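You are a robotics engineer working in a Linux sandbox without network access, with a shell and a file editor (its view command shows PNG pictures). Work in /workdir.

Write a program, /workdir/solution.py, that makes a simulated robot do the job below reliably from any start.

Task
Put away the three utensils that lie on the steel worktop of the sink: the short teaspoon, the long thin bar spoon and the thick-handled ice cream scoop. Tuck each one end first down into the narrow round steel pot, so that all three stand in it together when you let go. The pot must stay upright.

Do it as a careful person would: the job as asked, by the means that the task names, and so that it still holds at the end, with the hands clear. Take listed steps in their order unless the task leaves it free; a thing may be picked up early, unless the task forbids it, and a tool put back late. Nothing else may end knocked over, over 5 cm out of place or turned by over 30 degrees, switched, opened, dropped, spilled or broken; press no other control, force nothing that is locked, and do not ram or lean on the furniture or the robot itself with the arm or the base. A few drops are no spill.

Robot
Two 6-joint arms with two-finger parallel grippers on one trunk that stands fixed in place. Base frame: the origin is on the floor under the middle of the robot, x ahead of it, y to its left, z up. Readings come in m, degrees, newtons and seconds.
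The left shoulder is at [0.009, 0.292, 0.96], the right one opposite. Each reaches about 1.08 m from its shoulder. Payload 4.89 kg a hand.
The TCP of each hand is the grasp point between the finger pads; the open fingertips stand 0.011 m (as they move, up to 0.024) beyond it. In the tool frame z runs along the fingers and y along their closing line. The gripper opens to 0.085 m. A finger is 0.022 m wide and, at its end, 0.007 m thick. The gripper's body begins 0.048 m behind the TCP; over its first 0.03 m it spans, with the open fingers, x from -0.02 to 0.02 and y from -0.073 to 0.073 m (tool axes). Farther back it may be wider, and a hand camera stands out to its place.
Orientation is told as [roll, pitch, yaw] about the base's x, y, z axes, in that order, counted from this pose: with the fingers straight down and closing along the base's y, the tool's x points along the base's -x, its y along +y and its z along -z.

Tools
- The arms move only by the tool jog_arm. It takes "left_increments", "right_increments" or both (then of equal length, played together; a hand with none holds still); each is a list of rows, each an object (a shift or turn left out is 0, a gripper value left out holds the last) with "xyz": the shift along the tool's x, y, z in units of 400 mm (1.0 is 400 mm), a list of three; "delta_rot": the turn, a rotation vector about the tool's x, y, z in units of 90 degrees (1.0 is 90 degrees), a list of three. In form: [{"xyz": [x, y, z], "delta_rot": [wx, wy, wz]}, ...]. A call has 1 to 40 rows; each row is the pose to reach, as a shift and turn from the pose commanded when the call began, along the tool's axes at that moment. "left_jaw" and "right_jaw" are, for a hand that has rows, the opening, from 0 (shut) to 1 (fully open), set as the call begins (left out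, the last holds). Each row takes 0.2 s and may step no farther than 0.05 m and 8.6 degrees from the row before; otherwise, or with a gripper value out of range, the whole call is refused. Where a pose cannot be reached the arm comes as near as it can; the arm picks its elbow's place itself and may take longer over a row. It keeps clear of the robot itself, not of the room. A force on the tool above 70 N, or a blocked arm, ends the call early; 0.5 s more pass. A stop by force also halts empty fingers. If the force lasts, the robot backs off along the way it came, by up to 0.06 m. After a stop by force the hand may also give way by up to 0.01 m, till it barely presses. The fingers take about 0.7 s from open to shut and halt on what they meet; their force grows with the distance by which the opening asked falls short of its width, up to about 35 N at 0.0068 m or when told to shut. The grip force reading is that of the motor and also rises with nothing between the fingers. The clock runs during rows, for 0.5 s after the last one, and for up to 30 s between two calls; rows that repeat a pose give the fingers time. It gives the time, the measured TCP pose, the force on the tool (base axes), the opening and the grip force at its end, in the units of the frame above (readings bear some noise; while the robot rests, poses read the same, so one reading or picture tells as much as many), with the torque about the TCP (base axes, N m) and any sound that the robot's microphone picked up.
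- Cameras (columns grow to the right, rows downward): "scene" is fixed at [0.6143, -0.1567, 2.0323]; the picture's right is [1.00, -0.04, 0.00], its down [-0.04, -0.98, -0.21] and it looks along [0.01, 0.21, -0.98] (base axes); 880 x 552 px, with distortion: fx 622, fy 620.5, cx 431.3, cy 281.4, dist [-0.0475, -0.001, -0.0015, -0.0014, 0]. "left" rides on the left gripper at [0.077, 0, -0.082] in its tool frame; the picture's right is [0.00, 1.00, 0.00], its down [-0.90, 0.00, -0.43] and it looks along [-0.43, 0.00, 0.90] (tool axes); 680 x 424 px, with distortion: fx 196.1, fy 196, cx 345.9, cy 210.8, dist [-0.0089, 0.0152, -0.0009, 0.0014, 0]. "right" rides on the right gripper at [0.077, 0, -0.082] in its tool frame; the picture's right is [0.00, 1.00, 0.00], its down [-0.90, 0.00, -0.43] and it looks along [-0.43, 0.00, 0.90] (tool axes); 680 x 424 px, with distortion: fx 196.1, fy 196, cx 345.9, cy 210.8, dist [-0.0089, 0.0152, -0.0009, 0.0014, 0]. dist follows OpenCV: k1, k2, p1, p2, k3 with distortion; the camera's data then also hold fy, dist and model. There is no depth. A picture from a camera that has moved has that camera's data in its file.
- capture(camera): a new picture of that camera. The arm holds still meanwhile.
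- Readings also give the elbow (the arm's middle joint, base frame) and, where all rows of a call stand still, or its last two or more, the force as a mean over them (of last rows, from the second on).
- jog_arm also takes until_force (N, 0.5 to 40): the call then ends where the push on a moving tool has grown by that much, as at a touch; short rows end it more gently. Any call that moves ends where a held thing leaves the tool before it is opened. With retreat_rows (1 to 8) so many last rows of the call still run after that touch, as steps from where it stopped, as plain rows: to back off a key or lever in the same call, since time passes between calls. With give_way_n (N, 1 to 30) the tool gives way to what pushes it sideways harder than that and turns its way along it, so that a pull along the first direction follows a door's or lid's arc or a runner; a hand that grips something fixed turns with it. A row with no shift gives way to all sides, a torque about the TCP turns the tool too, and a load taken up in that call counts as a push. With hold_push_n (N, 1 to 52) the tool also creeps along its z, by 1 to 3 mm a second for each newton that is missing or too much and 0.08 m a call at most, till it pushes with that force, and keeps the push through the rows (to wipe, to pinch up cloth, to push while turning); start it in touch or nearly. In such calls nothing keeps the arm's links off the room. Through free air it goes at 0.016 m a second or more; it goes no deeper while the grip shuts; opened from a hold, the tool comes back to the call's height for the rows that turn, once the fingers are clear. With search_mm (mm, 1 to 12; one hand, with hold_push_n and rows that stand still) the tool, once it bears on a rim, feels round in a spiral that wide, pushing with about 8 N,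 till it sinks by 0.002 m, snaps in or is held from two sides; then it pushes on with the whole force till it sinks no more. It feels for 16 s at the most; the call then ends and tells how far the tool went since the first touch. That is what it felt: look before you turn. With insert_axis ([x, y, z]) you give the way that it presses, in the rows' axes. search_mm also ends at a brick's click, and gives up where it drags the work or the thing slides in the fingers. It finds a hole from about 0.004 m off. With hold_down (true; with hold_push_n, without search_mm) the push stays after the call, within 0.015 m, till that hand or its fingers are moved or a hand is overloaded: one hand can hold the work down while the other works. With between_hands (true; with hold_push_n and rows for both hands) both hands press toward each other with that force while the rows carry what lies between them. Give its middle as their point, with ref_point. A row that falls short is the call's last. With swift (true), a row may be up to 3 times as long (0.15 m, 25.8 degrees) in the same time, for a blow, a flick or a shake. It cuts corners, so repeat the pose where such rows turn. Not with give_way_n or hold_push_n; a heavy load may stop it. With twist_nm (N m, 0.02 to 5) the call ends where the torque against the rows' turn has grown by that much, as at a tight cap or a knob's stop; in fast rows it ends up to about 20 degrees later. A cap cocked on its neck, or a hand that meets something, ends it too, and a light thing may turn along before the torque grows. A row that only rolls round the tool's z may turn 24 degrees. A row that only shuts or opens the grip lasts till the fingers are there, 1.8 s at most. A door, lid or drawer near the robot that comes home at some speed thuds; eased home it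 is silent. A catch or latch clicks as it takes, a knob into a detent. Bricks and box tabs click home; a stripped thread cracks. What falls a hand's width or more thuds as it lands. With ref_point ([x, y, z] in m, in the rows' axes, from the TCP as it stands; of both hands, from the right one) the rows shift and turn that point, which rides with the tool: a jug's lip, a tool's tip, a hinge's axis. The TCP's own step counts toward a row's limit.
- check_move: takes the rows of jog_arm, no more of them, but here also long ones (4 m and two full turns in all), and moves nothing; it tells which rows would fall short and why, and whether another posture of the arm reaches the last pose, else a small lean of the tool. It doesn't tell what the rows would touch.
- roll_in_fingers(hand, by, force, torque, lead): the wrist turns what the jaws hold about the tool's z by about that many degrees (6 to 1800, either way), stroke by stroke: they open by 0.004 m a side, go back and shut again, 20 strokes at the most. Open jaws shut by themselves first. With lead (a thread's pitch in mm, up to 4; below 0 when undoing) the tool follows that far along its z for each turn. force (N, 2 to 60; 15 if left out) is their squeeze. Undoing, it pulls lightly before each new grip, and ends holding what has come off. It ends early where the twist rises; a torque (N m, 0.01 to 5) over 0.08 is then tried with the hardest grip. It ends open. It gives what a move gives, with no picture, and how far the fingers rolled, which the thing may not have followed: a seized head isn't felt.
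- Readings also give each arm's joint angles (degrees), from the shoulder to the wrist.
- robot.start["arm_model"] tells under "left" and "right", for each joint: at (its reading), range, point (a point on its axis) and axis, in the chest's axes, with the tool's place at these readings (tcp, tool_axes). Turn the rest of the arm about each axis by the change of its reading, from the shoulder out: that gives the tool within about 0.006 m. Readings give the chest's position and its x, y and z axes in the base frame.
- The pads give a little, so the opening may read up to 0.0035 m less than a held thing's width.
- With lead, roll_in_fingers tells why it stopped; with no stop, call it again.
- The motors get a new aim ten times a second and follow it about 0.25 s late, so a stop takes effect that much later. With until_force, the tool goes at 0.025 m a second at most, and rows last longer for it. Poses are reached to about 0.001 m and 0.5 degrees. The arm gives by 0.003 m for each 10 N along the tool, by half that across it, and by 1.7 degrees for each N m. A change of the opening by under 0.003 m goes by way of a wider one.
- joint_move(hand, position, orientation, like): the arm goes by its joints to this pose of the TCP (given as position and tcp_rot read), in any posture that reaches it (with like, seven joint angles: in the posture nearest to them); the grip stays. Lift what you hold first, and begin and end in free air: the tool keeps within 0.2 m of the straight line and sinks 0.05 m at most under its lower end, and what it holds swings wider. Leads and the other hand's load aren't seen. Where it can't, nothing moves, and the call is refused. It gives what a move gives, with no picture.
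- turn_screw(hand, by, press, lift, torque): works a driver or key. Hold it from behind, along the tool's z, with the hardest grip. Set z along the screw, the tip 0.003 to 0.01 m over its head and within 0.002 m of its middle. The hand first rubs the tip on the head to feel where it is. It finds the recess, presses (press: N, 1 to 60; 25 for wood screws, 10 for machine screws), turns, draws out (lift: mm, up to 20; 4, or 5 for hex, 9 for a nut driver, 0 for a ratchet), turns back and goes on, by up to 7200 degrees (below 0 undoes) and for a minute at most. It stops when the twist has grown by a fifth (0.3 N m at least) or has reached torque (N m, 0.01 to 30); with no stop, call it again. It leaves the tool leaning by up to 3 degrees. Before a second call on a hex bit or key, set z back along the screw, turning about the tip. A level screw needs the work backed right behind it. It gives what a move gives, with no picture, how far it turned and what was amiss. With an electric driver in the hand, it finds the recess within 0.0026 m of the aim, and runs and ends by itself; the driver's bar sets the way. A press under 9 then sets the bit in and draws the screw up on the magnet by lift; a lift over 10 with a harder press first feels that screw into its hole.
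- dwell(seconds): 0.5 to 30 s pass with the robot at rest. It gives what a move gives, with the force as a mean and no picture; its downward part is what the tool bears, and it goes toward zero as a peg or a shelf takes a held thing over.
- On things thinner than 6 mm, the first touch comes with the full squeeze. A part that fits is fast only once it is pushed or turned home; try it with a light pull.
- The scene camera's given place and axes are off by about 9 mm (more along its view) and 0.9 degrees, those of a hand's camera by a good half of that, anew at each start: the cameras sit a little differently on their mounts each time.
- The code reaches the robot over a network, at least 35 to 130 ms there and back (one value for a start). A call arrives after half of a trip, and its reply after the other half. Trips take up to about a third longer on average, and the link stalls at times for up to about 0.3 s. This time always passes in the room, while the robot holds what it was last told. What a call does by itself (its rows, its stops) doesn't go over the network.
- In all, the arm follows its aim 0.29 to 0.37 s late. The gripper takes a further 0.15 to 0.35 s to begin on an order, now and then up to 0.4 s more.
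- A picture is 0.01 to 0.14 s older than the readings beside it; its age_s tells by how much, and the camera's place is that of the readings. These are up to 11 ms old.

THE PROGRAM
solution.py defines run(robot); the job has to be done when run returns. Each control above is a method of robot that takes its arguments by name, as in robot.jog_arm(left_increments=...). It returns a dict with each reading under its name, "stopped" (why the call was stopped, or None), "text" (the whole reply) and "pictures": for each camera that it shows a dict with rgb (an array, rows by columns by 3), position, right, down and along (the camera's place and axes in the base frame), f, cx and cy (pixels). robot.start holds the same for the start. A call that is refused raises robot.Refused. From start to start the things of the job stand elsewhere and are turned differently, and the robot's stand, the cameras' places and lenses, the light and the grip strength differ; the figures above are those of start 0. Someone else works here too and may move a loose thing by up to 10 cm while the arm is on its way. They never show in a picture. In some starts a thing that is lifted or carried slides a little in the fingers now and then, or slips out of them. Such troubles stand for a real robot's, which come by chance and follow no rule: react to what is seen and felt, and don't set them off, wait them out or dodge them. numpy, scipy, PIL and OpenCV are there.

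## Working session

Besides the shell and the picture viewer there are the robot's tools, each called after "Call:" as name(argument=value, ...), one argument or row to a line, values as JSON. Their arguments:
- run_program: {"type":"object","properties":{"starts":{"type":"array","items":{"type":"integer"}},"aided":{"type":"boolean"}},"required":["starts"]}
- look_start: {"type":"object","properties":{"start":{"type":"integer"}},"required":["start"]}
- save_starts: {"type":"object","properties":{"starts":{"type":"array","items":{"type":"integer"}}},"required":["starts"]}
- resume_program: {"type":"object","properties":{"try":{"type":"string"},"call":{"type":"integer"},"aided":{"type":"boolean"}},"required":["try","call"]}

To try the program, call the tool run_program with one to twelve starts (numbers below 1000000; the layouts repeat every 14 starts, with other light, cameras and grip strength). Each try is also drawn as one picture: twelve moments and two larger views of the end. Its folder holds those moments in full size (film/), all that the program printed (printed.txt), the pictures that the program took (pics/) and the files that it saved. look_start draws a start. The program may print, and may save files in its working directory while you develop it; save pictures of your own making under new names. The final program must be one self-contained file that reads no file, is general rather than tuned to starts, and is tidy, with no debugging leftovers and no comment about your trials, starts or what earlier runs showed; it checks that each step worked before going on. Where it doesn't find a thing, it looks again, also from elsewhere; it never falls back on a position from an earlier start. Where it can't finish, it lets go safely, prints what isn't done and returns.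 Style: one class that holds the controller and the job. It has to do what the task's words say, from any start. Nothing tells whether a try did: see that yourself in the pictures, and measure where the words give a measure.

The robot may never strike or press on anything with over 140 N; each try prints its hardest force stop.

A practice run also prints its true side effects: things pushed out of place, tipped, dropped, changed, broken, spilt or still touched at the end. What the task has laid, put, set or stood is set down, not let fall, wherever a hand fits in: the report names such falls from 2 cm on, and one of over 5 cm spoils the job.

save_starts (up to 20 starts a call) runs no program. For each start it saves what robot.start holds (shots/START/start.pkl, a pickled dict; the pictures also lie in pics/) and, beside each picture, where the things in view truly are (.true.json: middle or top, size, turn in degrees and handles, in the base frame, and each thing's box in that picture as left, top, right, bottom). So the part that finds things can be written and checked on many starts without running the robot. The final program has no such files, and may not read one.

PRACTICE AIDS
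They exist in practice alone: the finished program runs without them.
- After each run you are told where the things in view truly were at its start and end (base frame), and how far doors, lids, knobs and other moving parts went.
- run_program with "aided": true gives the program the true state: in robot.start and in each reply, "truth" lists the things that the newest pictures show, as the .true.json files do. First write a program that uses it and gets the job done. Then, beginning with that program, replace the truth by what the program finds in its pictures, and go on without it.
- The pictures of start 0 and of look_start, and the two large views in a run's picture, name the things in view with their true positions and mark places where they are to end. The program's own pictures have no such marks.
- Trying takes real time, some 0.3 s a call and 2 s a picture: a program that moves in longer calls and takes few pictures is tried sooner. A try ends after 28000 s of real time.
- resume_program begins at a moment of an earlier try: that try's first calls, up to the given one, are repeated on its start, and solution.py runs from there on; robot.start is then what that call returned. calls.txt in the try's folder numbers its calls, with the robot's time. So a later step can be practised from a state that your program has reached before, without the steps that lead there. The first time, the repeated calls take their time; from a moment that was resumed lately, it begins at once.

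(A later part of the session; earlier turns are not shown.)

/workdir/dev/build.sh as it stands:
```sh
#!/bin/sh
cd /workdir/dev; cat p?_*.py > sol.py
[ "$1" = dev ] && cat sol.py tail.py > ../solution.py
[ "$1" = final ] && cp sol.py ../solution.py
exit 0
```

```bash
cd /workdir/dev; cp -r /workdir/dev /workdir/dev_bak1; for f in fake.py t8.py ob.py replay.py t13.py cal.py vis0.py e6.py; do echo "=== $f"; cat $f; done
```

```text
=== fake.py
import sys,time,os; sys.path[:0]=['/workdir/dev','/workdir']
os.chdir('/tmp')
import solution as S
from solution import *
from vis0 import load
class Fake:
    class Refused(Exception): pass
    def __init__(s,start):
        s.start,s.t=load(start); s.now={k:v for k,v in s.start.items() if k!='pictures'}
        s.arms={h:read_arm(s.start,h) for h in HANDS}; s.job=None; s.minz=9
    def jog_arm(s,**k):
        h='left' if 'left_increments' in k else 'right'; rows=k[h+'_increments']; assert 1<=len(rows)<=40
        T0=s.job.tool(h); Ts=np.stack([T0]+[T0@pose(np.array(r.get('xyz',[0,0,0]))*0.4)@turned(np.array(r.get('delta_rot',[0,0,0]))*90*DEG) for r in rows])
        assert np.linalg.norm(np.diff(place(Ts),axis=0),axis=1).max()<0.05
        assert Rotation.from_matrix(np.swapaxes(Ts[:-1,:3,:3],1,2)@Ts[1:,:3,:3]).magnitude().max()<8.6*DEG
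        q,sl=joints_for(s.arms[h],Ts); 
        if sl.min()<-5*DEG: print('   !!! slack',sl.min()/DEG)
        n=dict(s.now); n['stopped']=None; n['text']=''; n['time']=round(n['time']+0.2*len(rows)+0.6,1)
        n[h+'_position']=place(Ts[-1]).round(4).tolist(); n[h+'_tcp_rot']=Rotation.from_matrix(Ts[-1,:3,:3]@FINGERS_DOWN).as_euler('xyz',degrees=True).round(1).tolist()
        n[h+'_joint angles']=np.insert(q[-1]/DEG,2,0).tolist()
        if h+'_jaw' in k: n[h+'_finger_gap']=k[h+'_jaw']*0.085 if k[h+'_jaw']>0 else s.width
        s.now=n; return n
    def capture(s,camera): return dict(pictures=s.start['pictures'])
def observe(self,sought=None,spot=None,contents=False):
    eye=place(self.tool(self.hand)@pose(HAND_CAMERA))
    for k,it in self.items.items():
        it.shown=True
        if it.state in('lying','missing'):
            t=fake.t['steel spoon pot' if k=='pot' else k]
            if k not in fake.fixed: it.pose=lying(t['centre'][0],t['centre'][1],0 if k=='pot' else np.radians(t['yaw'])); fake.fixed.add(k); it.state='lying'
            d=eye-place(it.pose)-(0.1*EZ if k=='pot' else 0); it.error=min(it.error,0.012*(d@d)/d[2])
Job.observe=observe
pu=Job.pick_up
def pick_up(self,item,hand,hold): fake.width=hold.width; return pu(self,item,hand,hold)
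Job.pick_up=pick_up
tr=Job.travel
def travel(self,goal,gap=None,legs=None):
    legs=legs or self.route(goal,gap); t=self.now['time']
    if legs:
        T=np.concatenate([l(np.linspace(0,1,30)) for l in legs]); f=free_space(self.arms[self.hand],T,gap or self.gap(self.hand),self.room(),self.load)[0]
    tr(self,goal,gap,legs)
    if V: print(f'   travel {self.hand} legs {len(legs)} {self.now["time"]-t:.1f}s free {f[0]:.3f} {f.min():.3f} {f[-1]:.3f} to',place(goal),'z',goal[:3,2].round(2))
Job.travel=travel
S._Robot.jog_arm=lambda s,**k:s.r.jog_arm(**k)
V=os.environ.get('V')
for st in map(int,sys.argv[1:]):
    print('=== start',st); t0=time.process_time()
    fake=Fake(st); fake.fixed=set(); job=Job(S._Robot(fake)); fake.job=job
    job.run(); print('END',job.now['time'],{k:v.state for k,v in job.items.items()},'cpu',round(time.process_time()-t0))
=== t8.py
import sys,time; sys.path.insert(0,'dev')
from sol import *
from vis0 import load
np.set_printoptions(precision=3,suppress=True,linewidth=200)
def truth_pose(t): return lying(t['centre'][0],t['centre'][1],np.radians(t['yaw']))
order={'s':(SCOOP,TEASPOON,BAR_SPOON),'t':(TEASPOON,SCOOP,BAR_SPOON)}[sys.argv[1]]
for s in map(int,sys.argv[2:]):
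    d,t=load(s); arms={h:read_arm(d,h) for h in HANDS}
    places=np.dstack([*np.meshgrid(np.arange(0.55,1.3,0.01),np.arange(-0.7,0.9,0.01)),np.full((160,75),WORKTOP)])
    votes=sum(orange_votes(make_view(p),places) for p in d['pictures'].values())
    b=places.reshape(-1,3)[votes.argmax()]
    pot=np.r_[t['steel spoon pot']['centre'][:2],WORKTOP]
    P={th.name:truth_pose(t[th.name]) for th in UTENSILS}
    print('start',s,'pot',pot,'bottle',b)
    for th in order:
        t0=time.time()
        room=Record(posts=[TAP_ZONE,(b,0.085,WORKTOP+0.29)],pot=pot,balls=[(carry(P[o.name],o.balls),o.radii) for o in UTENSILS if o is not th])
        res=[];cache={}
        for h in HANDS:
            for hold in holds_for_pot(th):
                c=grasp_cost(arms[h],P[th.name]@hold.tool,hold.width,room)
                k=(h,hold.kind)
                if k not in cache and (np.isfinite(c) or hold.kind[1]==th.tilts[0]): cache[k]=plan_insertion(arms[h],Record(shape=th,pose=np.linalg.inv(hold.tool)),hold.width,room)
                if k in cache: res.append((float(c)+cache[k].cost,float(c),cache[k].cost,h,hold,cache[k]))
        res.sort(key=lambda r:(r[0],r[2]))
        r=res[0]; pl=r[5]
        sh=min((float(grasp_cost(arms[h],P[th.name]@hold.tool,hold.width,room)),h,hold.kind) for h in HANDS for hold in holds_for_shifting(th))
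        if np.isfinite(pl.cost):
            P[th.name]=pl.way[0]; al=(pl.way[0]@th.spine)[:3,0]; z=(pl.way[0]@r[4].tool)[:3,2]
            print(f'  {th.name[:8]:8} {r[3]:5} {r[4].kind} pick {r[1]:.1f} put {r[2]:.1f} lean {np.degrees(np.arccos(al[2])):.0f} dir {np.degrees(azimuth(al)):.0f} tool az {np.degrees(azimuth(z)):.0f} el {np.degrees(np.arcsin(-z[2])):.0f}',pl.values*1000//1,'shift',sh if not np.isfinite(r[1]) else '',f'{time.time()-t0:.1f}s')
        else: print('  ',th.name,'NO PUT',sh)
=== ob.py
import sys,glob,pickle; sys.path.insert(0,'/workdir/dev')
from sol import *
import sol
np.set_printoptions(precision=2,suppress=True,linewidth=200)
SH={t.name:t for t in (POT,)+UTENSILS}
def folder(run):
    r,_,s=str(run).partition('.')
    return glob.glob(f'/workdir/runs/{int(r):03d}_start{s or "*"}')[0]
def load_obs(run,n,which='before'):
    f=f'{folder(run)}/obs{int(n):03d}.pkl'
    d=pickle.load(open(f,'rb')); d['pic']['rgb']=cv2.imdecode(d['pic']['rgb'],1)
    st=int(f.split('start')[1].split('/')[0]); s0=pickle.load(open('/workdir/shots/0/start.pkl','rb'))
    job=Job.__new__(Job); s=d[which]
    job.now=s['now']; job.arms={h:read_arm(s0,h) for h in HANDS}; job.mounts=s['mounts']; job.hand=s['hand']
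    job.items={k:Record(shape=SH[k],**v) for k,v in s['items'].items()}; job.pot=job.items['pot']; job.utensils=[job.items[t.name] for t in UTENSILS]
    job.load=job.items[s['load']] if s['load'] else None
    job.spots=grid(np.arange(0.6,1.25,0.01),np.arange(-0.6,0.8,0.01),[WORKTOP])[None]; job.orange=np.zeros(job.spots.shape[:2])
    job.robot=Record(capture=lambda camera:dict(pictures={camera:d['pic']}))
    return job,d
def count(run): return len(glob.glob(f'{folder(run)}/obs*.pkl'))
def overlay(im,view,thing,T,k,col):
    for a,b in (project(view,contour(thing,T[None],place(view.pose)))[0]+0.5)*k-0.5:
        m=(a+b)/2
        if np.abs(m).max()<1e4: cv2.circle(im,tuple(np.rint(m*16).astype(int).tolist()),14,col,-1,cv2.LINE_AA,4)
def shot(job,d,k=2,around=None,size=(200,150),gamma=0.7):
    v=job.view(d['cam']); im=cv2.resize((255*(v.rgb[...,::-1]/255)**gamma).astype(np.uint8),None,fx=k,fy=k,interpolation=cv2.INTER_CUBIC)
    for it,col in zip(job.items.values(),((0,255,0),(0,255,255),(0,0,255),(255,0,255))):
        if it.pose is not None: overlay(im,v,it.shape,job.where(it),k,col if it.shown else (255,128,0))
    if around is not None:
        c=project(v,around); x=int(np.clip(c[0]-size[0]/2,0,v.rgb.shape[1]-size[0])); y=int(np.clip(c[1]-size[1]/2,0,v.rgb.shape[0]-size[1]))
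        im=im[y*k:(y+size[1])*k,x*k:(x+size[0])*k]
    return im
def sheet(ims,cols,name='/workdir/m0.png'):
    while len(ims)%cols: ims.append(np.zeros_like(ims[0]))
    cv2.imwrite(name,np.vstack([np.hstack(ims[i:i+cols]) for i in range(0,len(ims),cols)]))
if __name__=='__main__':
    mode=sys.argv[1]; ims=[]
    for a in sys.argv[2:]:
        run,n=a.split(':'); job,d=load_obs(run,n,'after')
        im=shot(job,d,3,place(job.pot.pose)+0.11*EZ,(170,170)) if mode=='pot' else shot(job,d,2,place(job.tool(job.hand))+job.tool(job.hand)[:3,0]*0.03,(240,340)) if mode=='hand' else cv2.resize(shot(job,d,2),None,fx=0.65,fy=0.65,interpolation=cv2.INTER_AREA)
        im=im.copy(); cv2.putText(im,a,(5,20),0,0.7,(255,255,255),2); ims.append(im)
    sheet(ims,min(len(ims),2 if mode=='full' else 4))
=== replay.py
# replays logged observations with the present code
import sys; sys.path[:0]=['/workdir/dev','/workdir']
import ob, solution as S, numpy as np, os, time
ob.Job=S.Job; ob.SH={t.name:t for t in (S.POT,)+S.UTENSILS}; ob.UTENSILS=S.UTENSILS
os.chdir('/tmp')
def replay(run,n):
    job,d=ob.load_obs(run,n); job.robot.calls=0
    S._S.truth=d['truth']; S._S.pic=dict(rgb=np.zeros((2,2,3),np.uint8)); S._S.cam=d['cam']; S._S.n=n
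    job.observe(*((job.items[d['sought']],d['spot']) if d['sought'] else ()))
    return job,d
if __name__=='__main__':
    mode=sys.argv[1]; ims=[]
    for a in sys.argv[2:]:
        run,n=(a+':').split(':')[:2]
        for n in (range(ob.count(run)) if not n else [int(n)]):
            job,d=replay(run,n)
            if mode=='pot': im=ob.shot(job,d,3,S.place(job.pot.pose)+0.12*S.EZ,(170,170))
            elif mode=='hand': im=ob.shot(job,d,2,S.place(job.tool(job.hand))+job.tool(job.hand)[:3,0]*0.03,(240,340))
            elif mode=='full': im=S.cv2.resize(ob.shot(job,d,2),None,fx=0.65,fy=0.65,interpolation=S.cv2.INTER_AREA)
            else: continue
            im=im.copy(); S.cv2.putText(im,f'{run}:{n}',(5,20),0,0.7,(255,255,255),2); ims.append(im)
    if ims: ob.sheet(ims,min(len(ims),2 if mode=='full' else 4))
=== t13.py
import glob, pickle, sys, numpy as np
from sol import *
np.set_printoptions(precision=1, suppress=True, linewidth=200)
for run in sorted(sum((glob.glob(f'/workdir/runs/{a}*') for a in sys.argv[1:]), [])):
    print(run)
    for f in sorted(glob.glob(run + '/obs*.pkl')):
        o = pickle.load(open(f, 'rb')); b = o['after']
        if not b['load']: continue
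        h = b['hand']; now = b['now']
        tool = pose(now[f'{h}_position'], Rotation.from_euler('xyz', now[f'{h}_tcp_rot'], degrees=True).as_matrix() @ FINGERS_DOWN)
        th = o['truth'].get(b['load'])
        if not th: print(f[-7:-4], b['load'], 'no truth'); continue
        c = carry(np.linalg.inv(tool), np.array([th['centre']]))[0] * 1000
        z = {'t': .007, 'i': .013, 'b': .0035}[b['load'][0]]
        e0 = carry(o['before']['items'][b['load']]['pose'], np.array([[0, 0, z]]))[0] * 1000
        e = carry(b['items'][b['load']]['pose'], np.array([[0, 0, z]]))[0] * 1000
        print(f[-7:-4], f"{b['load'][:8]:8s} true c in tool", c, 'before', e0, 'after', e, 'gap', now[f'{h}_finger_gap'], 'tilt', th['tilt'], 'tool z', round(tool[2,3],3), 'el', round(np.degrees(np.arcsin(-tool[2,2]))))
=== cal.py
# pictures with true poses, for calibrating outlines
from ob import *
H={'teaspoon':.007,'ice cream scoop':.013,'bar spoon':.0035}
def true_pose(th): return pose(np.array(th['centre'])-H[th['name']]*EZ,axes_from(heading(th['yaw']*DEG),EZ))
def mk(pic,tool,mount,gap):
    pic=dict(pic)
    if pic['rgb'].ndim<3: pic['rgb']=cv2.imdecode(pic['rgb'],1)
    v=make_view(pic); v.pose=tool@mount; v.tool=tool; v.mount=mount; cover_fingers(v,tool,gap); return v
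def gather():
    out={k:[] for k in H}
    for f in sorted(glob.glob('/workdir/runs/00[79]*/x*.pkl')):
        d=pickle.load(open(f,'rb')); tag=d.get('tag')
        if tag is None and d['state']!='lying': continue
        v=mk(d['pic'],d['tool'],d['mount'],d['gap'])
        if tag=='above': ok=True
        if tag=='changed': ok=False
        for k in H:
            th=d['truth'].get(k)
            if not th: continue
            if k==d['name'] and tag in('held','changed'):
                T=d['tool']@d['pose']; c=carry(T,np.array([[0,0,H[k]]]))[0]
                if tag=='held' and np.linalg.norm(c-th['centre'])<0.0025 and (k!='teaspoon' or d['gap']>0.028): out[k].append((f[14:],v,T,'held'))
            elif th['tilt']<=1 and np.linalg.norm(place(v.pose)-th['centre'])<0.3 and (k==d['name']): out[k].append((f[14:],v,true_pose(th),'lying'))
    for f in sorted(glob.glob('/workdir/runs/00[56]*/obs*.pkl')):
        d=pickle.load(open(f,'rb')); s=d['after']; h=d['cam']; now=s['now']
        if 'start6' in f and int(f[-7:-4])>22: continue
        tool=pose(now[f'{h}_position'],Rotation.from_euler('xyz',now[f'{h}_tcp_rot'],degrees=True).as_matrix()@FINGERS_DOWN)
        v=mk(d['pic'],tool,s['mounts'][h],now[f'{h}_finger_gap'])
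        for k in H:
            th=d['truth'].get(k); it=s['items'][k]
            if th and it['state']=='lying' and it['shown'] and th['tilt']<=1 and np.linalg.norm(place(v.pose)-th['centre'])<0.33: out[k].append((f[14:],v,true_pose(th),'lying'))
    return out
if __name__=='__main__':
    G=gather()
    for k,L in G.items():
        print(k,len(L),sum(x[3]=='held' for x in L))
        # mean picture, rectified into the utensil's frame
        rows=[]
        for kind in('lying','held'):
            for z in ({'t':(0.002,0.007,0.012),'i':(0.013,0.025),'b':(0.004,)}[k[0]]):
                half=0.155 if k[0]=='b' else 0.105
                x,y=np.meshgrid(np.linspace(-half,half,1550),np.arange(-0.03,0.03,half/775) if k[0]=='i' else np.arange(-0.018,0.018,half/775))
                P=np.dstack([x,y,0*x+z]); acc=0; n=0
                for f,v,T,kd in L:
                    if kd!=kind or np.linalg.norm(place(v.pose)-place(T))>0.22: continue
                    px=project(v,carry(T,P.reshape(-1,3))).reshape(P.shape[:2]+(2,)); c=sample(v.clear,px)
                    acc=acc+np.linalg.norm(sample(v.edges,px),axis=-1)*c; n=n+c
                im=cv2.cvtColor(np.clip(acc/np.maximum(n,1)*230,0,255).astype(np.uint8),cv2.COLOR_GRAY2BGR)
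                o=SH[k].outline; pts=(o[...,:2]+o[...,3:]).mean(1)
                for p,zz in zip(pts,o[...,2].mean(1)):
                    if abs(zz-z)<0.0035: cv2.circle(im,(int(round((p[0]+half)/half*775)),int(round((p[1]-y[0,0])/half*775))),1,(0,0,255),-1)
                cv2.putText(im,f'{kind} z{z}',(5,20),0,0.6,(0,255,0),1); rows.append(im)
        cv2.imwrite(f'/workdir/m_{k[0]}.png',np.vstack(rows))
=== vis0.py
import numpy as np, cv2, pickle, json
def project(c,P):
    d=np.asarray(P)-c['position']
    z=np.maximum(d@c['along'],1e-3); x=d@c['right']/z; y=d@c['down']/z
    k1,k2,p1,p2,k3=c['dist']; r2=x*x+y*y; k=1+r2*(k1+r2*(k2+r2*k3))
    return np.stack([c['cx']+c['f']*(x*k+2*p1*x*y+p2*(r2+2*x*x)),c['cy']+c['fy']*(y*k+p1*(r2+2*y*y)+2*p2*x*y)],-1)
def crop(c,centre,yaw,L,W,res,z):
    a=np.array([np.cos(yaw),np.sin(yaw),0]); n=np.array([-a[1],a[0],0])
    s,t=np.meshgrid(np.arange(-L,L,res),-np.arange(-W,W,res))
    P=np.array([centre[0],centre[1],z])+s[...,None]*a+t[...,None]*n
    uv=project(c,P).astype(np.float32)
    return cv2.remap(c['rgb'],uv[...,0],uv[...,1],cv2.INTER_CUBIC)[...,::-1]
def load(s):
    d=pickle.load(open(f'/workdir/shots/{s}/start.pkl','rb'))
    t={th['name']:th for th in json.load(open(f'/workdir/shots/{s}/pics/000_scene.true.json'))['things']}
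    return d,t
if __name__=='__main__':
    rows=[]
    for s in (0,1,2,3,4,6,7,8,9,10,13,15,17,19):
        d,t=load(s); c=d['pictures']['scene']
        rows.append(np.hstack([crop(c,t[n]['centre'],np.radians(t[n]['yaw']),L,0.05 if False else 0.045,0.001*1,z)[:90] for n,L,z in (('teaspoon',.11,.917),('bar spoon',.18,.914),('ice cream scoop',.13,.925),('steel spoon pot',.08,1.01))]))
    cv2.imwrite('m0.png',np.vstack(rows))
=== e6.py

# ---- experiment: what carried things do in the fingers
import time, traceback, pickle
np.set_printoptions(precision=1, suppress=True, linewidth=200)
def truth(r):
    t = r['truth']; t = t['things'] if isinstance(t, dict) else t
    return {th['name']: th for th in t}
class X(Job):
    n = 0
    def snap(self, item, tag):
        r = self.robot.capture(camera=self.hand); self.T.update(truth(r))
        pic = dict(r['pictures'][self.hand]); pic['rgb'] = cv2.imencode('.png', np.asarray(pic['rgb']))[1]
        pickle.dump(dict(pic=pic, truth=dict(self.T), tool=self.tool(self.hand), mount=self.mounts[self.hand], gap=self.gap(self.hand), name=item.shape.name,
                         tag=tag, pose=np.linalg.inv(self.grasp) @ item.pose if tag != 'above' else None), open(f'x{self.n:03d}.pkl', 'wb')); self.n += 1
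    def inhand(self, item):
        self.T.update(truth(self.now)); th = self.T[item.shape.name]
        return carry(np.linalg.inv(self.tool(self.hand)), np.array([th['centre']]))[0] * 1000
    def sync(self):
        for k, it in self.items.items():
            th = self.T['steel spoon pot' if k == 'pot' else k]
            it.state, it.error, it.pose = 'lying', 0.002, lying(*th['centre'][:2], 0 if k == 'pot' else th['yaw'] * DEG)
    def trial(self, item, holds):
        self.sync()
        others = [(0.01 * i, hand, h) for hand in HANDS for i, h in enumerate(holds)]
        (cost,), (best,) = self.best_hold(item, others, item.pose[None])
        if cost == np.inf: print('unreachable', item.shape.name); return False
        _, hand, hold = others[best]
        self.work_with(hand); opening = hold.width + PLAY
        self.travel(item.pose @ hold.tool @ pose(-0.04 * EZ), opening)
        self.snap(item, 'above'); self.sync()
        grasp = item.pose @ hold.tool
        self.shift(grasp @ pose(-0.008 * EZ), 0.008); self.shift(grasp, 0.002, touch=3)
        self.set_fingers(0); base = self.grasp = self.tool(hand)
        c0 = self.inhand(item)
        print(f'TRIAL t={self.now["time"]}', item.shape.name, hand, hold.kind, 'roll', round((hold.cost - (hold.kind[1] / 35) ** 2) * 8), 'tilt', self.T[item.shape.name]['tilt'], 'c', c0, 'gap', self.gap(hand))
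        up = lambda z: pose(z * EZ) @ base
        s = -1 if hold.kind[2] else 1
        inward = unit((self.arms[hand].base - place(base)) * [1, 1, 0])
        over = lambda a, d: pose(0.19 * EZ + d * inward) @ base @ turned(s * a * DEG * EY)
        way = [up(0.03), up(0.07), up(0.19), over(-25, 0.02), over(-50, 0.05), over(-25, -0.02), up(0.19), up(0.07), up(0.02)]
        for i, T in enumerate(way):
            if joints_for(self.arms[hand], T)[1] < 0: continue
            try: self.shift(T, 0.02)
            except RuntimeError as e: print('    ', i, str(e)[:90])
            c = self.inhand(item)
            if np.linalg.norm(c - c0) > 2:
                self.snap(item, 'changed'); c0 = c
                print(f'     step {i} t={self.now["time"]} x{self.n-1:03d} c', c, 'tilt', self.T[item.shape.name]['tilt'], 'gap', self.gap(hand), self.now.get('sound') or '')
                if np.linalg.norm(c) > 80 or self.gap(hand) < 0.3 * hold.width: break
            elif i in (1, 4): self.snap(item, 'held')
        else:
            self.shift(base, 0.004, touch=3); self.set_fingers(opening); self.shift(base @ pose(-0.07 * EZ))
        self.inhand(item)
    def run(self):
        self.get_ready(); self.T = truth(self.robot.start)
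        t, s, b = (self.items[k.name] for k in (TEASPOON, SCOOP, BAR_SPOON))
        S = [hold_on(SCOOP.grips[0], tilt, 0, f) for f in (False, True) for tilt in (12, 4, -10)]
        B = [hold_on(BAR_SPOON.grips[0], 0, 0, f) for f in (True, False)]
        T = lambda r: [hold_on(TEASPOON.grips[0], tilt, r, f) for f in (False, True) for tilt in (12, 0, -20)]
        for item, holds in ((s, S), (b, B), (s, S), (b, B), (t, T(0)), (t, T(12)), (s, S), (b, B), (t, T(-12))):
            try: self.trial(item, holds)
            except Exception: print(traceback.format_exc()[-300:]); break
def run(robot): X(robot).run()
```

View /workdir/start0/pics/000_scene.png

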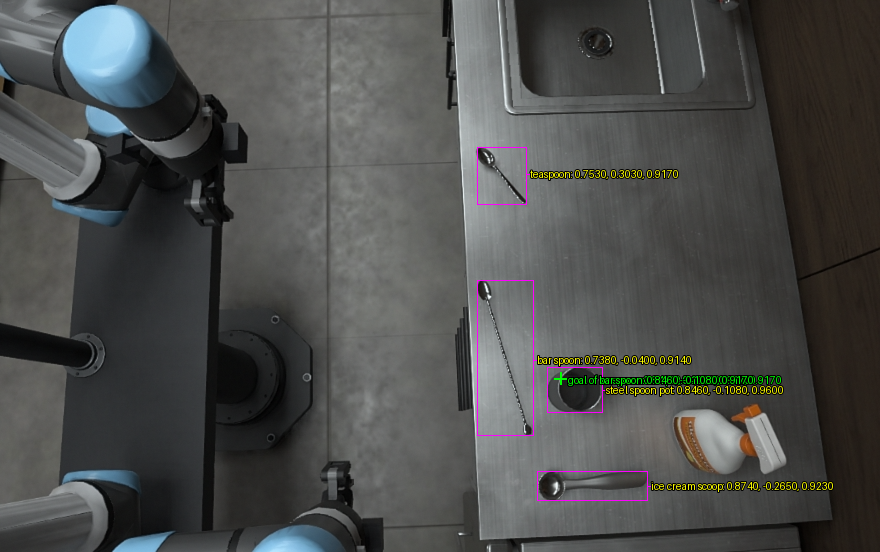

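```bash
cd /workdir; ls runs/006_start3 runs/005_start2 runs/006_start6; cat runs/006_start6/printed.txt | cut -c1-260 | head -120
```

```text
runs/005_start2:
calls.txt
film
film.png
obs000.pkl
obs001.pkl
obs002.pkl
obs003.pkl
obs004.pkl
obs005.pkl
obs006.pkl
obs007.pkl
obs008.pkl
obs009.pkl
obs010.pkl
obs011.pkl
obs012.pkl
obs013.pkl
obs014.pkl
obs015.pkl
obs016.pkl
obs017.pkl
obs018.pkl
obs019.pkl
obs020.pkl
obs021.pkl
obs022.pkl
obs023.pkl
obs024.pkl
obs025.pkl
obs026.pkl
obs027.pkl
obs028.pkl
obs029.pkl
obs030.pkl
obs031.pkl
obs032.pkl
obs033.pkl
pics
printed.txt
solution.py

runs/006_start3:
calls.txt
film
film.png
obs000.pkl
obs001.pkl
obs002.pkl
obs003.pkl
obs004.pkl
obs005.pkl
obs006.pkl
obs007.pkl
obs008.pkl
obs009.pkl
obs010.pkl
obs011.pkl
obs012.pkl
obs013.pkl
obs014.pkl
obs015.pkl
obs016.pkl
obs017.pkl
obs018.pkl
obs019.pkl
obs020.pkl
obs021.pkl
obs022.pkl
obs023.pkl
obs024.pkl
obs025.pkl
obs026.pkl
obs027.pkl
obs028.pkl
obs029.pkl
obs030.pkl
obs031.pkl
obs032.pkl
obs033.pkl
obs034.pkl
obs035.pkl
obs036.pkl
pics
printed.txt
solution.py

runs/006_start6:
calls.txt
film
film.png
obs000.pkl
obs001.pkl
obs002.pkl
obs003.pkl
obs004.pkl
obs005.pkl
obs006.pkl
obs007.pkl
obs008.pkl
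obs009.pkl
obs010.pkl
obs011.pkl
obs012.pkl
obs013.pkl
obs014.pkl
obs015.pkl
obs016.pkl
obs017.pkl
obs018.pkl
obs019.pkl
obs020.pkl
obs021.pkl
obs022.pkl
obs023.pkl
obs024.pkl
obs025.pkl
obs026.pkl
obs027.pkl
obs028.pkl
obs029.pkl
obs030.pkl
obs031.pkl
obs032.pkl
obs033.pkl
obs034.pkl
obs035.pkl
obs036.pkl
obs037.pkl
obs038.pkl
obs039.pkl
obs040.pkl
pics
printed.txt
solution.py
ready pot:l* d[1, 5, 0] e35 | bar:l* d[-1, 6, -1] yaw+0 el0/0 e35 | scoop:l* d[4, 9, 0] yaw-1 el-0/0 e35 | teaspoon:l* d[0, 7, 0] yaw+0 el0/0 e35 ['p0.90', 'b0.87', 'i0.83', 't0.91'] [[70.3, -3.0, -77.1], [79.1, 2.6, -82.6]] [(array([ 1.03, -0.08,  0.91]), 0.0
  obs000 [3] t=12.4 left pot:l* d[0, 0, 0] e3 | bar:l* d[-2, 1, -1] yaw+0 el0/0 e3 | scoop:l e35 | teaspoon:l e35  p0.85 b0.88
  obs001 [5] t=15.9 left pot:l* d[0, 0, 0] e4 | bar:l* d[-2, -5, -1] yaw-3 el0/0 e4 | scoop:l* d[0, 1, 0] yaw+1 el-0/0 e3 | teaspoon:l* d[55, -122, 0] yaw+41 el-0/0 e4  p0.69 b0.63 i0.74 t0.76
PICK ice cream scoop left (0.028, 4, False) cost 0.0 t=15.9
  obs002 [7] t=25.3 left pot:l* d[1, -1, 0] e3 | bar:l e4 | scoop:l* d[0, 0, 0] yaw+1 el-0/0 e2 | teaspoon:l e4  p0.87 b0.46 i0.82
  obs003 [9] t=28.2 left pot:l e3 | bar:l e4 | scoop:l* d[6, 9, 0] yaw-7 el-0/2 e2 | teaspoon:l e4  i0.67
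the ice cream scoop lies otherwise than planned for
PICK ice cream scoop right (0.028, 4, False) cost 0.0 t=28.2
  obs004 [12] t=43.1 right pot:l e3 | bar:l e4 | scoop:l* d[2, 3, 0] yaw-2 el-0/1 e2 | teaspoon:l e4  i0.76
  obs005 [14] t=46.0 right pot:l e3 | bar:l e4 | scoop:l* d[2, 3, 0] yaw-2 el-0/1 e2 | teaspoon:l e4  i0.67
    [15] t=48.3 rows 7 pos [0.7221, 0.0555, 0.9472] F [-0.3, 0.0, -0.6] gap 0.038 ::  
    [16] t=51.3 rows 12 pos [0.7223, 0.0554, 0.9334] F [0.0, -0.1, 0.1] gap 0.0382 :: stopped in row 12 (right hand): the force on the tool changed by as mu 
  obs006 [20] t=56.5 right pot:l e3 | bar:l e4 | scoop:h* d[-1, 2, 0] yaw-1 el-0/4 | teaspoon:l e4  Hi0.46[1, 1, 0]
  width 0.0186
  plan cost 0.7 lean 25 dir 49 tool az 33 el 28 v [-17, -10, 8, 20, -9, -1] end [0.8776 0.179  1.0344]
  obs007 [22] t=60.9 right pot:l* d[0, -1, 0] e3 | bar:l* d[0, -1, -1] yaw-0 el0/0 e4 | scoop:h* d[-1, 2, -1] yaw-0 el-3/46 | teaspoon:l e4  Hi0.55[1, 0, 0] p0.87 b0.83
  plan cost 0.6 lean 26 dir 58 tool az 26 el 26 v [-12, -16, 10, 19, -10, -4] end [0.8754 0.1817 1.0335]
  obs008 [25] t=69.0 right pot:l e3 | bar:l e4 | scoop:h* d[0, -2, -3] yaw-2 el64/69 | teaspoon:l e4  Hi0.66[0, 0, 0]
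  plan cost 0.6 lean 26 dir 60 tool az 24 el 25 v [-11, -16, 9, 19, -9, -3] end [0.8743 0.1822 1.0334]
    [27] t=72.8 rows 7 pos [0.8768, 0.1946, 1.1293] F [0.1, -0.1, -1.2] gap 0.0186 ::  
    [28] t=80.1 rows 33 pos [0.8742, 0.1822, 1.0409] F [-0.3, -1.1, -0.7] gap 0.0186 ::  
    [29] t=83.1 rows 11 pos [0.8744, 0.1827, 1.0317] F [0.1, 0.7, 0.8] gap 0.0186 :: stopped in row 11 (right hand): the force on the tool changed by as mu 
LET GO standing [29]
  obs009 [33] t=93.9 right pot:l* d[-1, 0, 0] e3 | bar:l e4 | scoop:s* d[-3, -3, 1] yaw-2 el60/59 | teaspoon:l e4  p0.94 Si0.73
PICK teaspoon right (0.046, 20, False) cost 0.3 t=93.9
  obs010 [35] t=102.4 right pot:l e3 | bar:l e4 | scoop:s | teaspoon:l* d[0, -1, 0] yaw+1 el0/0 e3  t0.91
the teaspoon lies otherwise than planned for
PICK teaspoon left (0.046, 12, False) cost 0.1 t=102.4
  obs011 [39] t=119.9 left pot:l e3 | bar:l e4 | scoop:s | teaspoon:l* d[0, 1, 0] yaw+0 el0/0 e2  t0.93
  obs012 [41] t=122.0 left pot:l e3 | bar:l e4 | scoop:s | teaspoon:l* d[0, 0, 0] yaw+0 el0/0 e2  t0.82
    [42] t=124.2 rows 7 pos [0.6609, 0.396, 0.9473] F [0.7, -0.3, -0.6] gap 0.0484 ::  
    [43] t=127.0 rows 12 pos [0.6633, 0.3939, 0.933] F [-0.1, -0.5, 0.9] gap 0.0484 :: stopped in row 11 (left hand): the force on the tool changed by as muc 
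  obs013 [47] t=132.9 left pot:l e3 | bar:l e4 | scoop:s | teaspoon:h* d[-2, 2, -1] yaw+0 el-3/0  Ht0.98[-3, 3, 3]
  width 0.0285
  plan cost 2.1 lean 15 dir -95 tool az -33 el 20 v [-19, 20, -22, -4, -16, 10] end [0.834  0.1629 1.0301]
  obs014 [49] t=137.3 left pot:l* d[-2, 0, 0] e3 | bar:l* d[-2, -5, -1] yaw+2 el-0/0 e3 | scoop:s* d[-3, -2, -2] yaw+4 el61/59 | teaspoon:h* d[-2, 1, -2] yaw+1 el-22/25  Ht1.03[0, 0, 0] p0.85 b0.54 Si0.62
  plan cost 1.6 lean 16 dir -82 tool az -27 el 23 v [-22, 16, -19, -11, -17, 5] end [0.836  0.1547 1.0304]
  obs015 [53] t=150.8 left pot:l* d[1, -4, 0] e3 | bar:l e3 | scoop:s | teaspoon:h* d[1, -1, 3] yaw+8 el70/79  Ht0.63[0, 0, 0] p0.67
  plan cost 1.6 lean 16 dir -81 tool az -19 el 21 v [-23, 16, -19, -11, -16, 7] end [0.8384 0.1477 1.0296]
    [55] t=155.0 rows 7 pos [0.8447, 0.139, 1.1254] F [0.6, -0.5, -0.5] gap 0.0285 ::  
    [56] t=162.4 rows 33 pos [0.8394, 0.147, 1.037] F [0.2, -0.5, -0.2] gap 0.0285 ::  
    [57] t=164.4 rows 10 pos [0.8391, 0.1479, 1.0325] F [0.8, 0.2, 1.6] gap 0.0285 :: stopped in row 7 (left hand): the force on the tool changed by as much 
LET GO standing [57]
  obs016 [61] t=174.0 left pot:l* d[-1, -1, 0] e3 | bar:l* d[-2, -1, -1] yaw+0 el0/0 e3 | scoop:s* d[-3, -4, -3] yaw+2 el61/60 | teaspoon:s* d[10, 18, -2] yaw-120 el62/64  p0.80 b0.46 Si0.71 St0.58
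PICK bar spoon left (0.055, 0, True) cost 0.0 t=174.0
  obs017 [64] t=187.4 left pot:l e3 | bar:l* d[-2, 0, -1] yaw+0 el0/0 e3 | scoop:s | teaspoon:s  b0.90
  obs018 [66] t=189.4 left pot:l e3 | bar:l* d[-1, 0, -1] yaw-0 el0/0 e3 | scoop:s | teaspoon:s  b0.68
    [67] t=191.7 rows 7 pos [0.7759, 0.2422, 0.9467] F [-0.2, -0.4, 0.1] gap 0.0242 ::  
    [68] t=194.5 rows 11 pos [0.7764, 0.2417, 0.9339] F [-0.2, 0.2, 0.9] gap 0.0242 :: stopped in row 11 (left hand): the force on the tool changed by as muc 
  obs019 [72] t=199.3 left pot:l e3 | bar:h* d[-1, -1, 0] yaw-0 el0/0 | scoop:s | teaspoon:s  Hb0.73[0, 0, 0]
  width 0.0041
LAY DOWN
    [74] t=210.2 rows 10 pos [0.7698, 0.2217, 0.9424] F [-0.3, 0.5, 0.3] gap 0.0041 ::  
    [75] t=212.3 rows 9 pos [0.769, 0.2224, 0.9349] F [0.2, 0.1, 0.3] gap 0.0041 :: stopped in row 8 (left hand): the force on the tool changed by as much 
LET GO lying [75]
PICK bar spoon left (0.055, 0, False) cost 0.0 t=216.6
  obs020 [80] t=227.7 left pot:l e3 | bar:l* d[0, 2, -1] yaw-0 el0/0 e2 | scoop:s | teaspoon:s  b0.78
  obs021 [82] t=229.8 left pot:l e3 | bar:l* d[0, 4, -1] yaw-0 el0/0 e2 | scoop:s | teaspoon:s  b0.82
    [83] t=232.0 rows 7 pos [0.7682, 0.2256, 0.9467] F [-0.1, -0.5, 0.5] gap 0.024 ::  
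    [84] t=234.6 rows 11 pos [0.7688, 0.2252, 0.9338] F [-0.6, 0.8, 1.5] gap 0.024 :: stopped in row 10 (left hand): the force on the tool changed by as muc 
  obs022 [88] t=239.6 left pot:l e3 | bar:h* d[-1, 4, 0] yaw+0 el0/0 | scoop:s | teaspoon:s  Hb0.62[0, 0, 0]
  width 0.0041
LAY DOWN
    [90] t=244.1 rows 10 pos [0.7707, 0.2232, 0.9441] F [-0.6, 0.2, -1.5] gap 0.0041 ::  
    [91] t=246.3 rows 9 pos [0.7703, 0.2232, 0.9351] F [0.1, -1.1, 0.9] gap 0.0041 :: stopped in row 8 (left hand): the force on the tool changed by as much 
LET GO lying [91]
PICK bar spoon left (0.055, 0, False) cost 0.0 t=250.4
  obs023 [95] t=254.4 left pot:l e3 | bar:l* d[-1, 3, -1] yaw+0 el0/0 e2 | scoop:s | teaspoon:s  b0.78
  obs024 [97] t=256.5 left pot:l e3 | bar:l* d[0, 4, -1] yaw+0 el0/0 e2 | scoop:s | teaspoon:s  b0.84
    [98] t=258.8 rows 7 pos [0.7692, 0.2223, 0.9467] F [-0.1, -0.3, 0.3] gap 0.0239 ::  
    [99] t=261.4 rows 11 pos [0.7692, 0.2231, 0.934] F [0.3, -0.1, 0.5] gap 0.0239 :: stopped in row 10 (left hand): the force on the tool changed by as muc 
  obs025 [103] t=266.4 left pot:l e3 | bar:h* d[0, 4, -1] yaw+1 el0/0 | scoop:s | teaspoon:s  Hb0.59[0, 0, 0]
  width 0.0038
LAY DOWN
    [105] t=271.1 rows 10 pos [0.77, 0.2224, 0.943] F [0.0, 0.2, 0.1] gap 0.0038 ::  
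    [106] t=273.1 rows 9 pos [0.7703, 0.2223, 0.9348] F [0.0, 0.2, 0.9] gap 0.0038 :: stopped in row 8 (left hand): the force on the tool changed by as much 
LET GO lying [106]
PICK bar spoon left (0.055, 0, False) cost 0.0 t=277.4
  obs026 [110] t=281.5 left pot:l e3 | bar:l* d[0, 2, -1] yaw+0 el0/0 e2 | scoop:s | teaspoon:s  b0.84
  obs027 [112] t=283.6 left pot:l e3 | bar:l* d[0, 3, -1] yaw+1 el0/0 e2 | scoop:s | teaspoon:s  b0.85
    [113] t=285.8 rows 7 pos [0.7684, 0.2216, 0.9463] F [-0.2, -0.3, -0.1] gap 0.0242 ::  
    [114] t=288.5 rows 11 pos [0.7695, 0.2217, 0.9341] F [-1.1, 0.0, -0.2] gap 0.0242 :: stopped in row 11 (left hand): the force on the tool changed by as muc 
  obs028 [118] t=293.3 left pot:l e3 | bar:h* d[0, 2, -1] yaw+1 el0/0 | scoop:s | teaspoon:s  Hb0.60[1, 0, 0]
  width 0.0039
LAY DOWN
    [120] t=297.7 rows 10 pos [0.7693, 0.2226, 0.9436] F [-0.3, 0.8, -0.5] gap 0.0039 ::  
    [121] t=299.9 rows 9 pos [0.7687, 0.2234, 0.935] F [0.2, 0.2, 0.6] gap 0.0039 :: stopped in row 8 (left hand): the force on the tool changed by as much 
LET GO lying [121]
PICK bar spoon left (0.055, 0, False) cost 0.0 t=303.9
  obs029 [125] t=308.0 left pot:l e3 | bar:l* d[0, 2, -1] yaw+0 el0/0 e2 | scoop:s | teaspoon:s  b0.84
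  obs030 [127] t=310.1 left pot:l e3 | bar:l* d[0, 2, -1] yaw+0 el0/0 e2 | scoop:s | teaspoon:s  b0.83
    [128] t=312.3 rows 7 pos [0.7689, 0.2227, 0.9469] F [0.2, 0.1, -0.2] gap 0.0242 ::  
    [129] t=314.9 rows 11 pos [0.7691, 0.2229, 0.934] F [-0.4, 0.6, 1.2] gap 0.0242 :: stopped in row 10 (left hand): the force on the tool changed by as muc 
  obs031 [133] t=319.9 left pot:l e3 | bar:h* d[0, 3, 0] yaw+1 el0/0 | scoop:s | teaspoon:s  Hb0.54[-1, 0, 0]
  width 0.0042
LAY DOWN
    [135] t=324.4 rows 10 pos [0.7683, 0.2211, 0.9427] F [1.0, 0.0, -0.2] gap 0.0042 ::  
    [136] t=326.6 rows 9 pos [0.768, 0.2213, 0.9349] F [0.3, -0.3, 0.3] gap 0.0042 :: stopped in row 8 (left hand): the force on the tool changed by as much 
LET GO lying [136]
PICK bar spoon left (0.055, 0, False) cost 0.0 t=330.7
  obs032 [140] t=334.7 left pot:l e3 | bar:l* d[0, 2, -1] yaw-0 el0/0 e2 | scoop:s | teaspoon:s  b0.83
  obs033 [142] t=336.7 left pot:l e3 | bar:l* d[0, 2, -1] yaw-0 el0/0 e2 | scoop:s | teaspoon:s  b0.80
    [143] t=338.9 rows 7 pos [0.7682, 0.2213, 0.9474] F [0.5, -0.2, -0.1] gap 0.024 ::  
    [144] t=341.8 rows 11 pos [0.769, 0.2218, 0.934] F [0.1, -0.6, 0.8] gap 0.024 :: stopped in row 11 (left hand): the force on the tool changed by as muc 
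  obs034 [148] t=346.6 left pot:l e3 | bar:h* d[0, 3, 0] yaw+1 el0/0 | scoop:s | teaspoon:s  Hb0.60[-1, 0, 0]
  width 0.0039
LAY DOWN
    [150] t=351.1 rows 10 pos [0.7693, 0.2216, 0.9435] F [-0.5, -0.1, 0.1] gap 0.0039 ::  
    [151] t=353.2 rows 9 pos [0.7691, 0.2217, 0.9348] F [0.2, 0.2, 0.1] gap 0.0039 :: stopped in row 8 (left hand): the force on the tool changed by as much 
LET GO lying [151]
PICK bar spoon left (0.055, 0, False) cost 0.0 t=357.3
  obs035 [155] t=361.2 left pot:l e3 | bar:l* d[-1, 2, -1] yaw-0 el0/0 e2 | scoop:s | teaspoon:s  b0.79
  obs036 [157] t=363.3 left pot:l e3 | bar:l* d[-1, 3, -1] yaw-0 el0/0 e2 | scoop:s | teaspoon:s  b0.84
    [158] t=365.5 rows 7 pos [0.7687, 0.2229, 0.9459] F [0.0, 0.6, 0.4] gap 0.0241 ::  
    [159] t=368.1 rows 11 pos [0.7685, 0.2226, 0.9339] F [-1.3, 1.0, 1.2] gap 0.0241 :: stopped in row 10 (left hand): the force on the tool changed by as muc 
  obs037 [163] t=373.1 left pot:l e3 | bar:h* d[0, 4, 0] yaw-0 el-0/0 | scoop:s | teaspoon:s  Hb0.54[-1, 0, 0]
  width 0.0039
LAY DOWN
    [165] t=377.6 rows 10 pos [0.768, 0.2214, 0.9427] F [0.3, -0.3, -1.1] gap 0.0039 ::  
    [166] t=379.7 rows 9 pos [0.7679, 0.2216, 0.9348] F [0.8, 0.1, 0.6] gap 0.0039 :: stopped in row 8 (left hand): the force on the tool changed by as much 
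```

```bash
cd /workdir/dev; ./build.sh dev; python ob.py full 6.6:8 6.6:14 6.6:15 6.6:16
```

```text
(no output)
```

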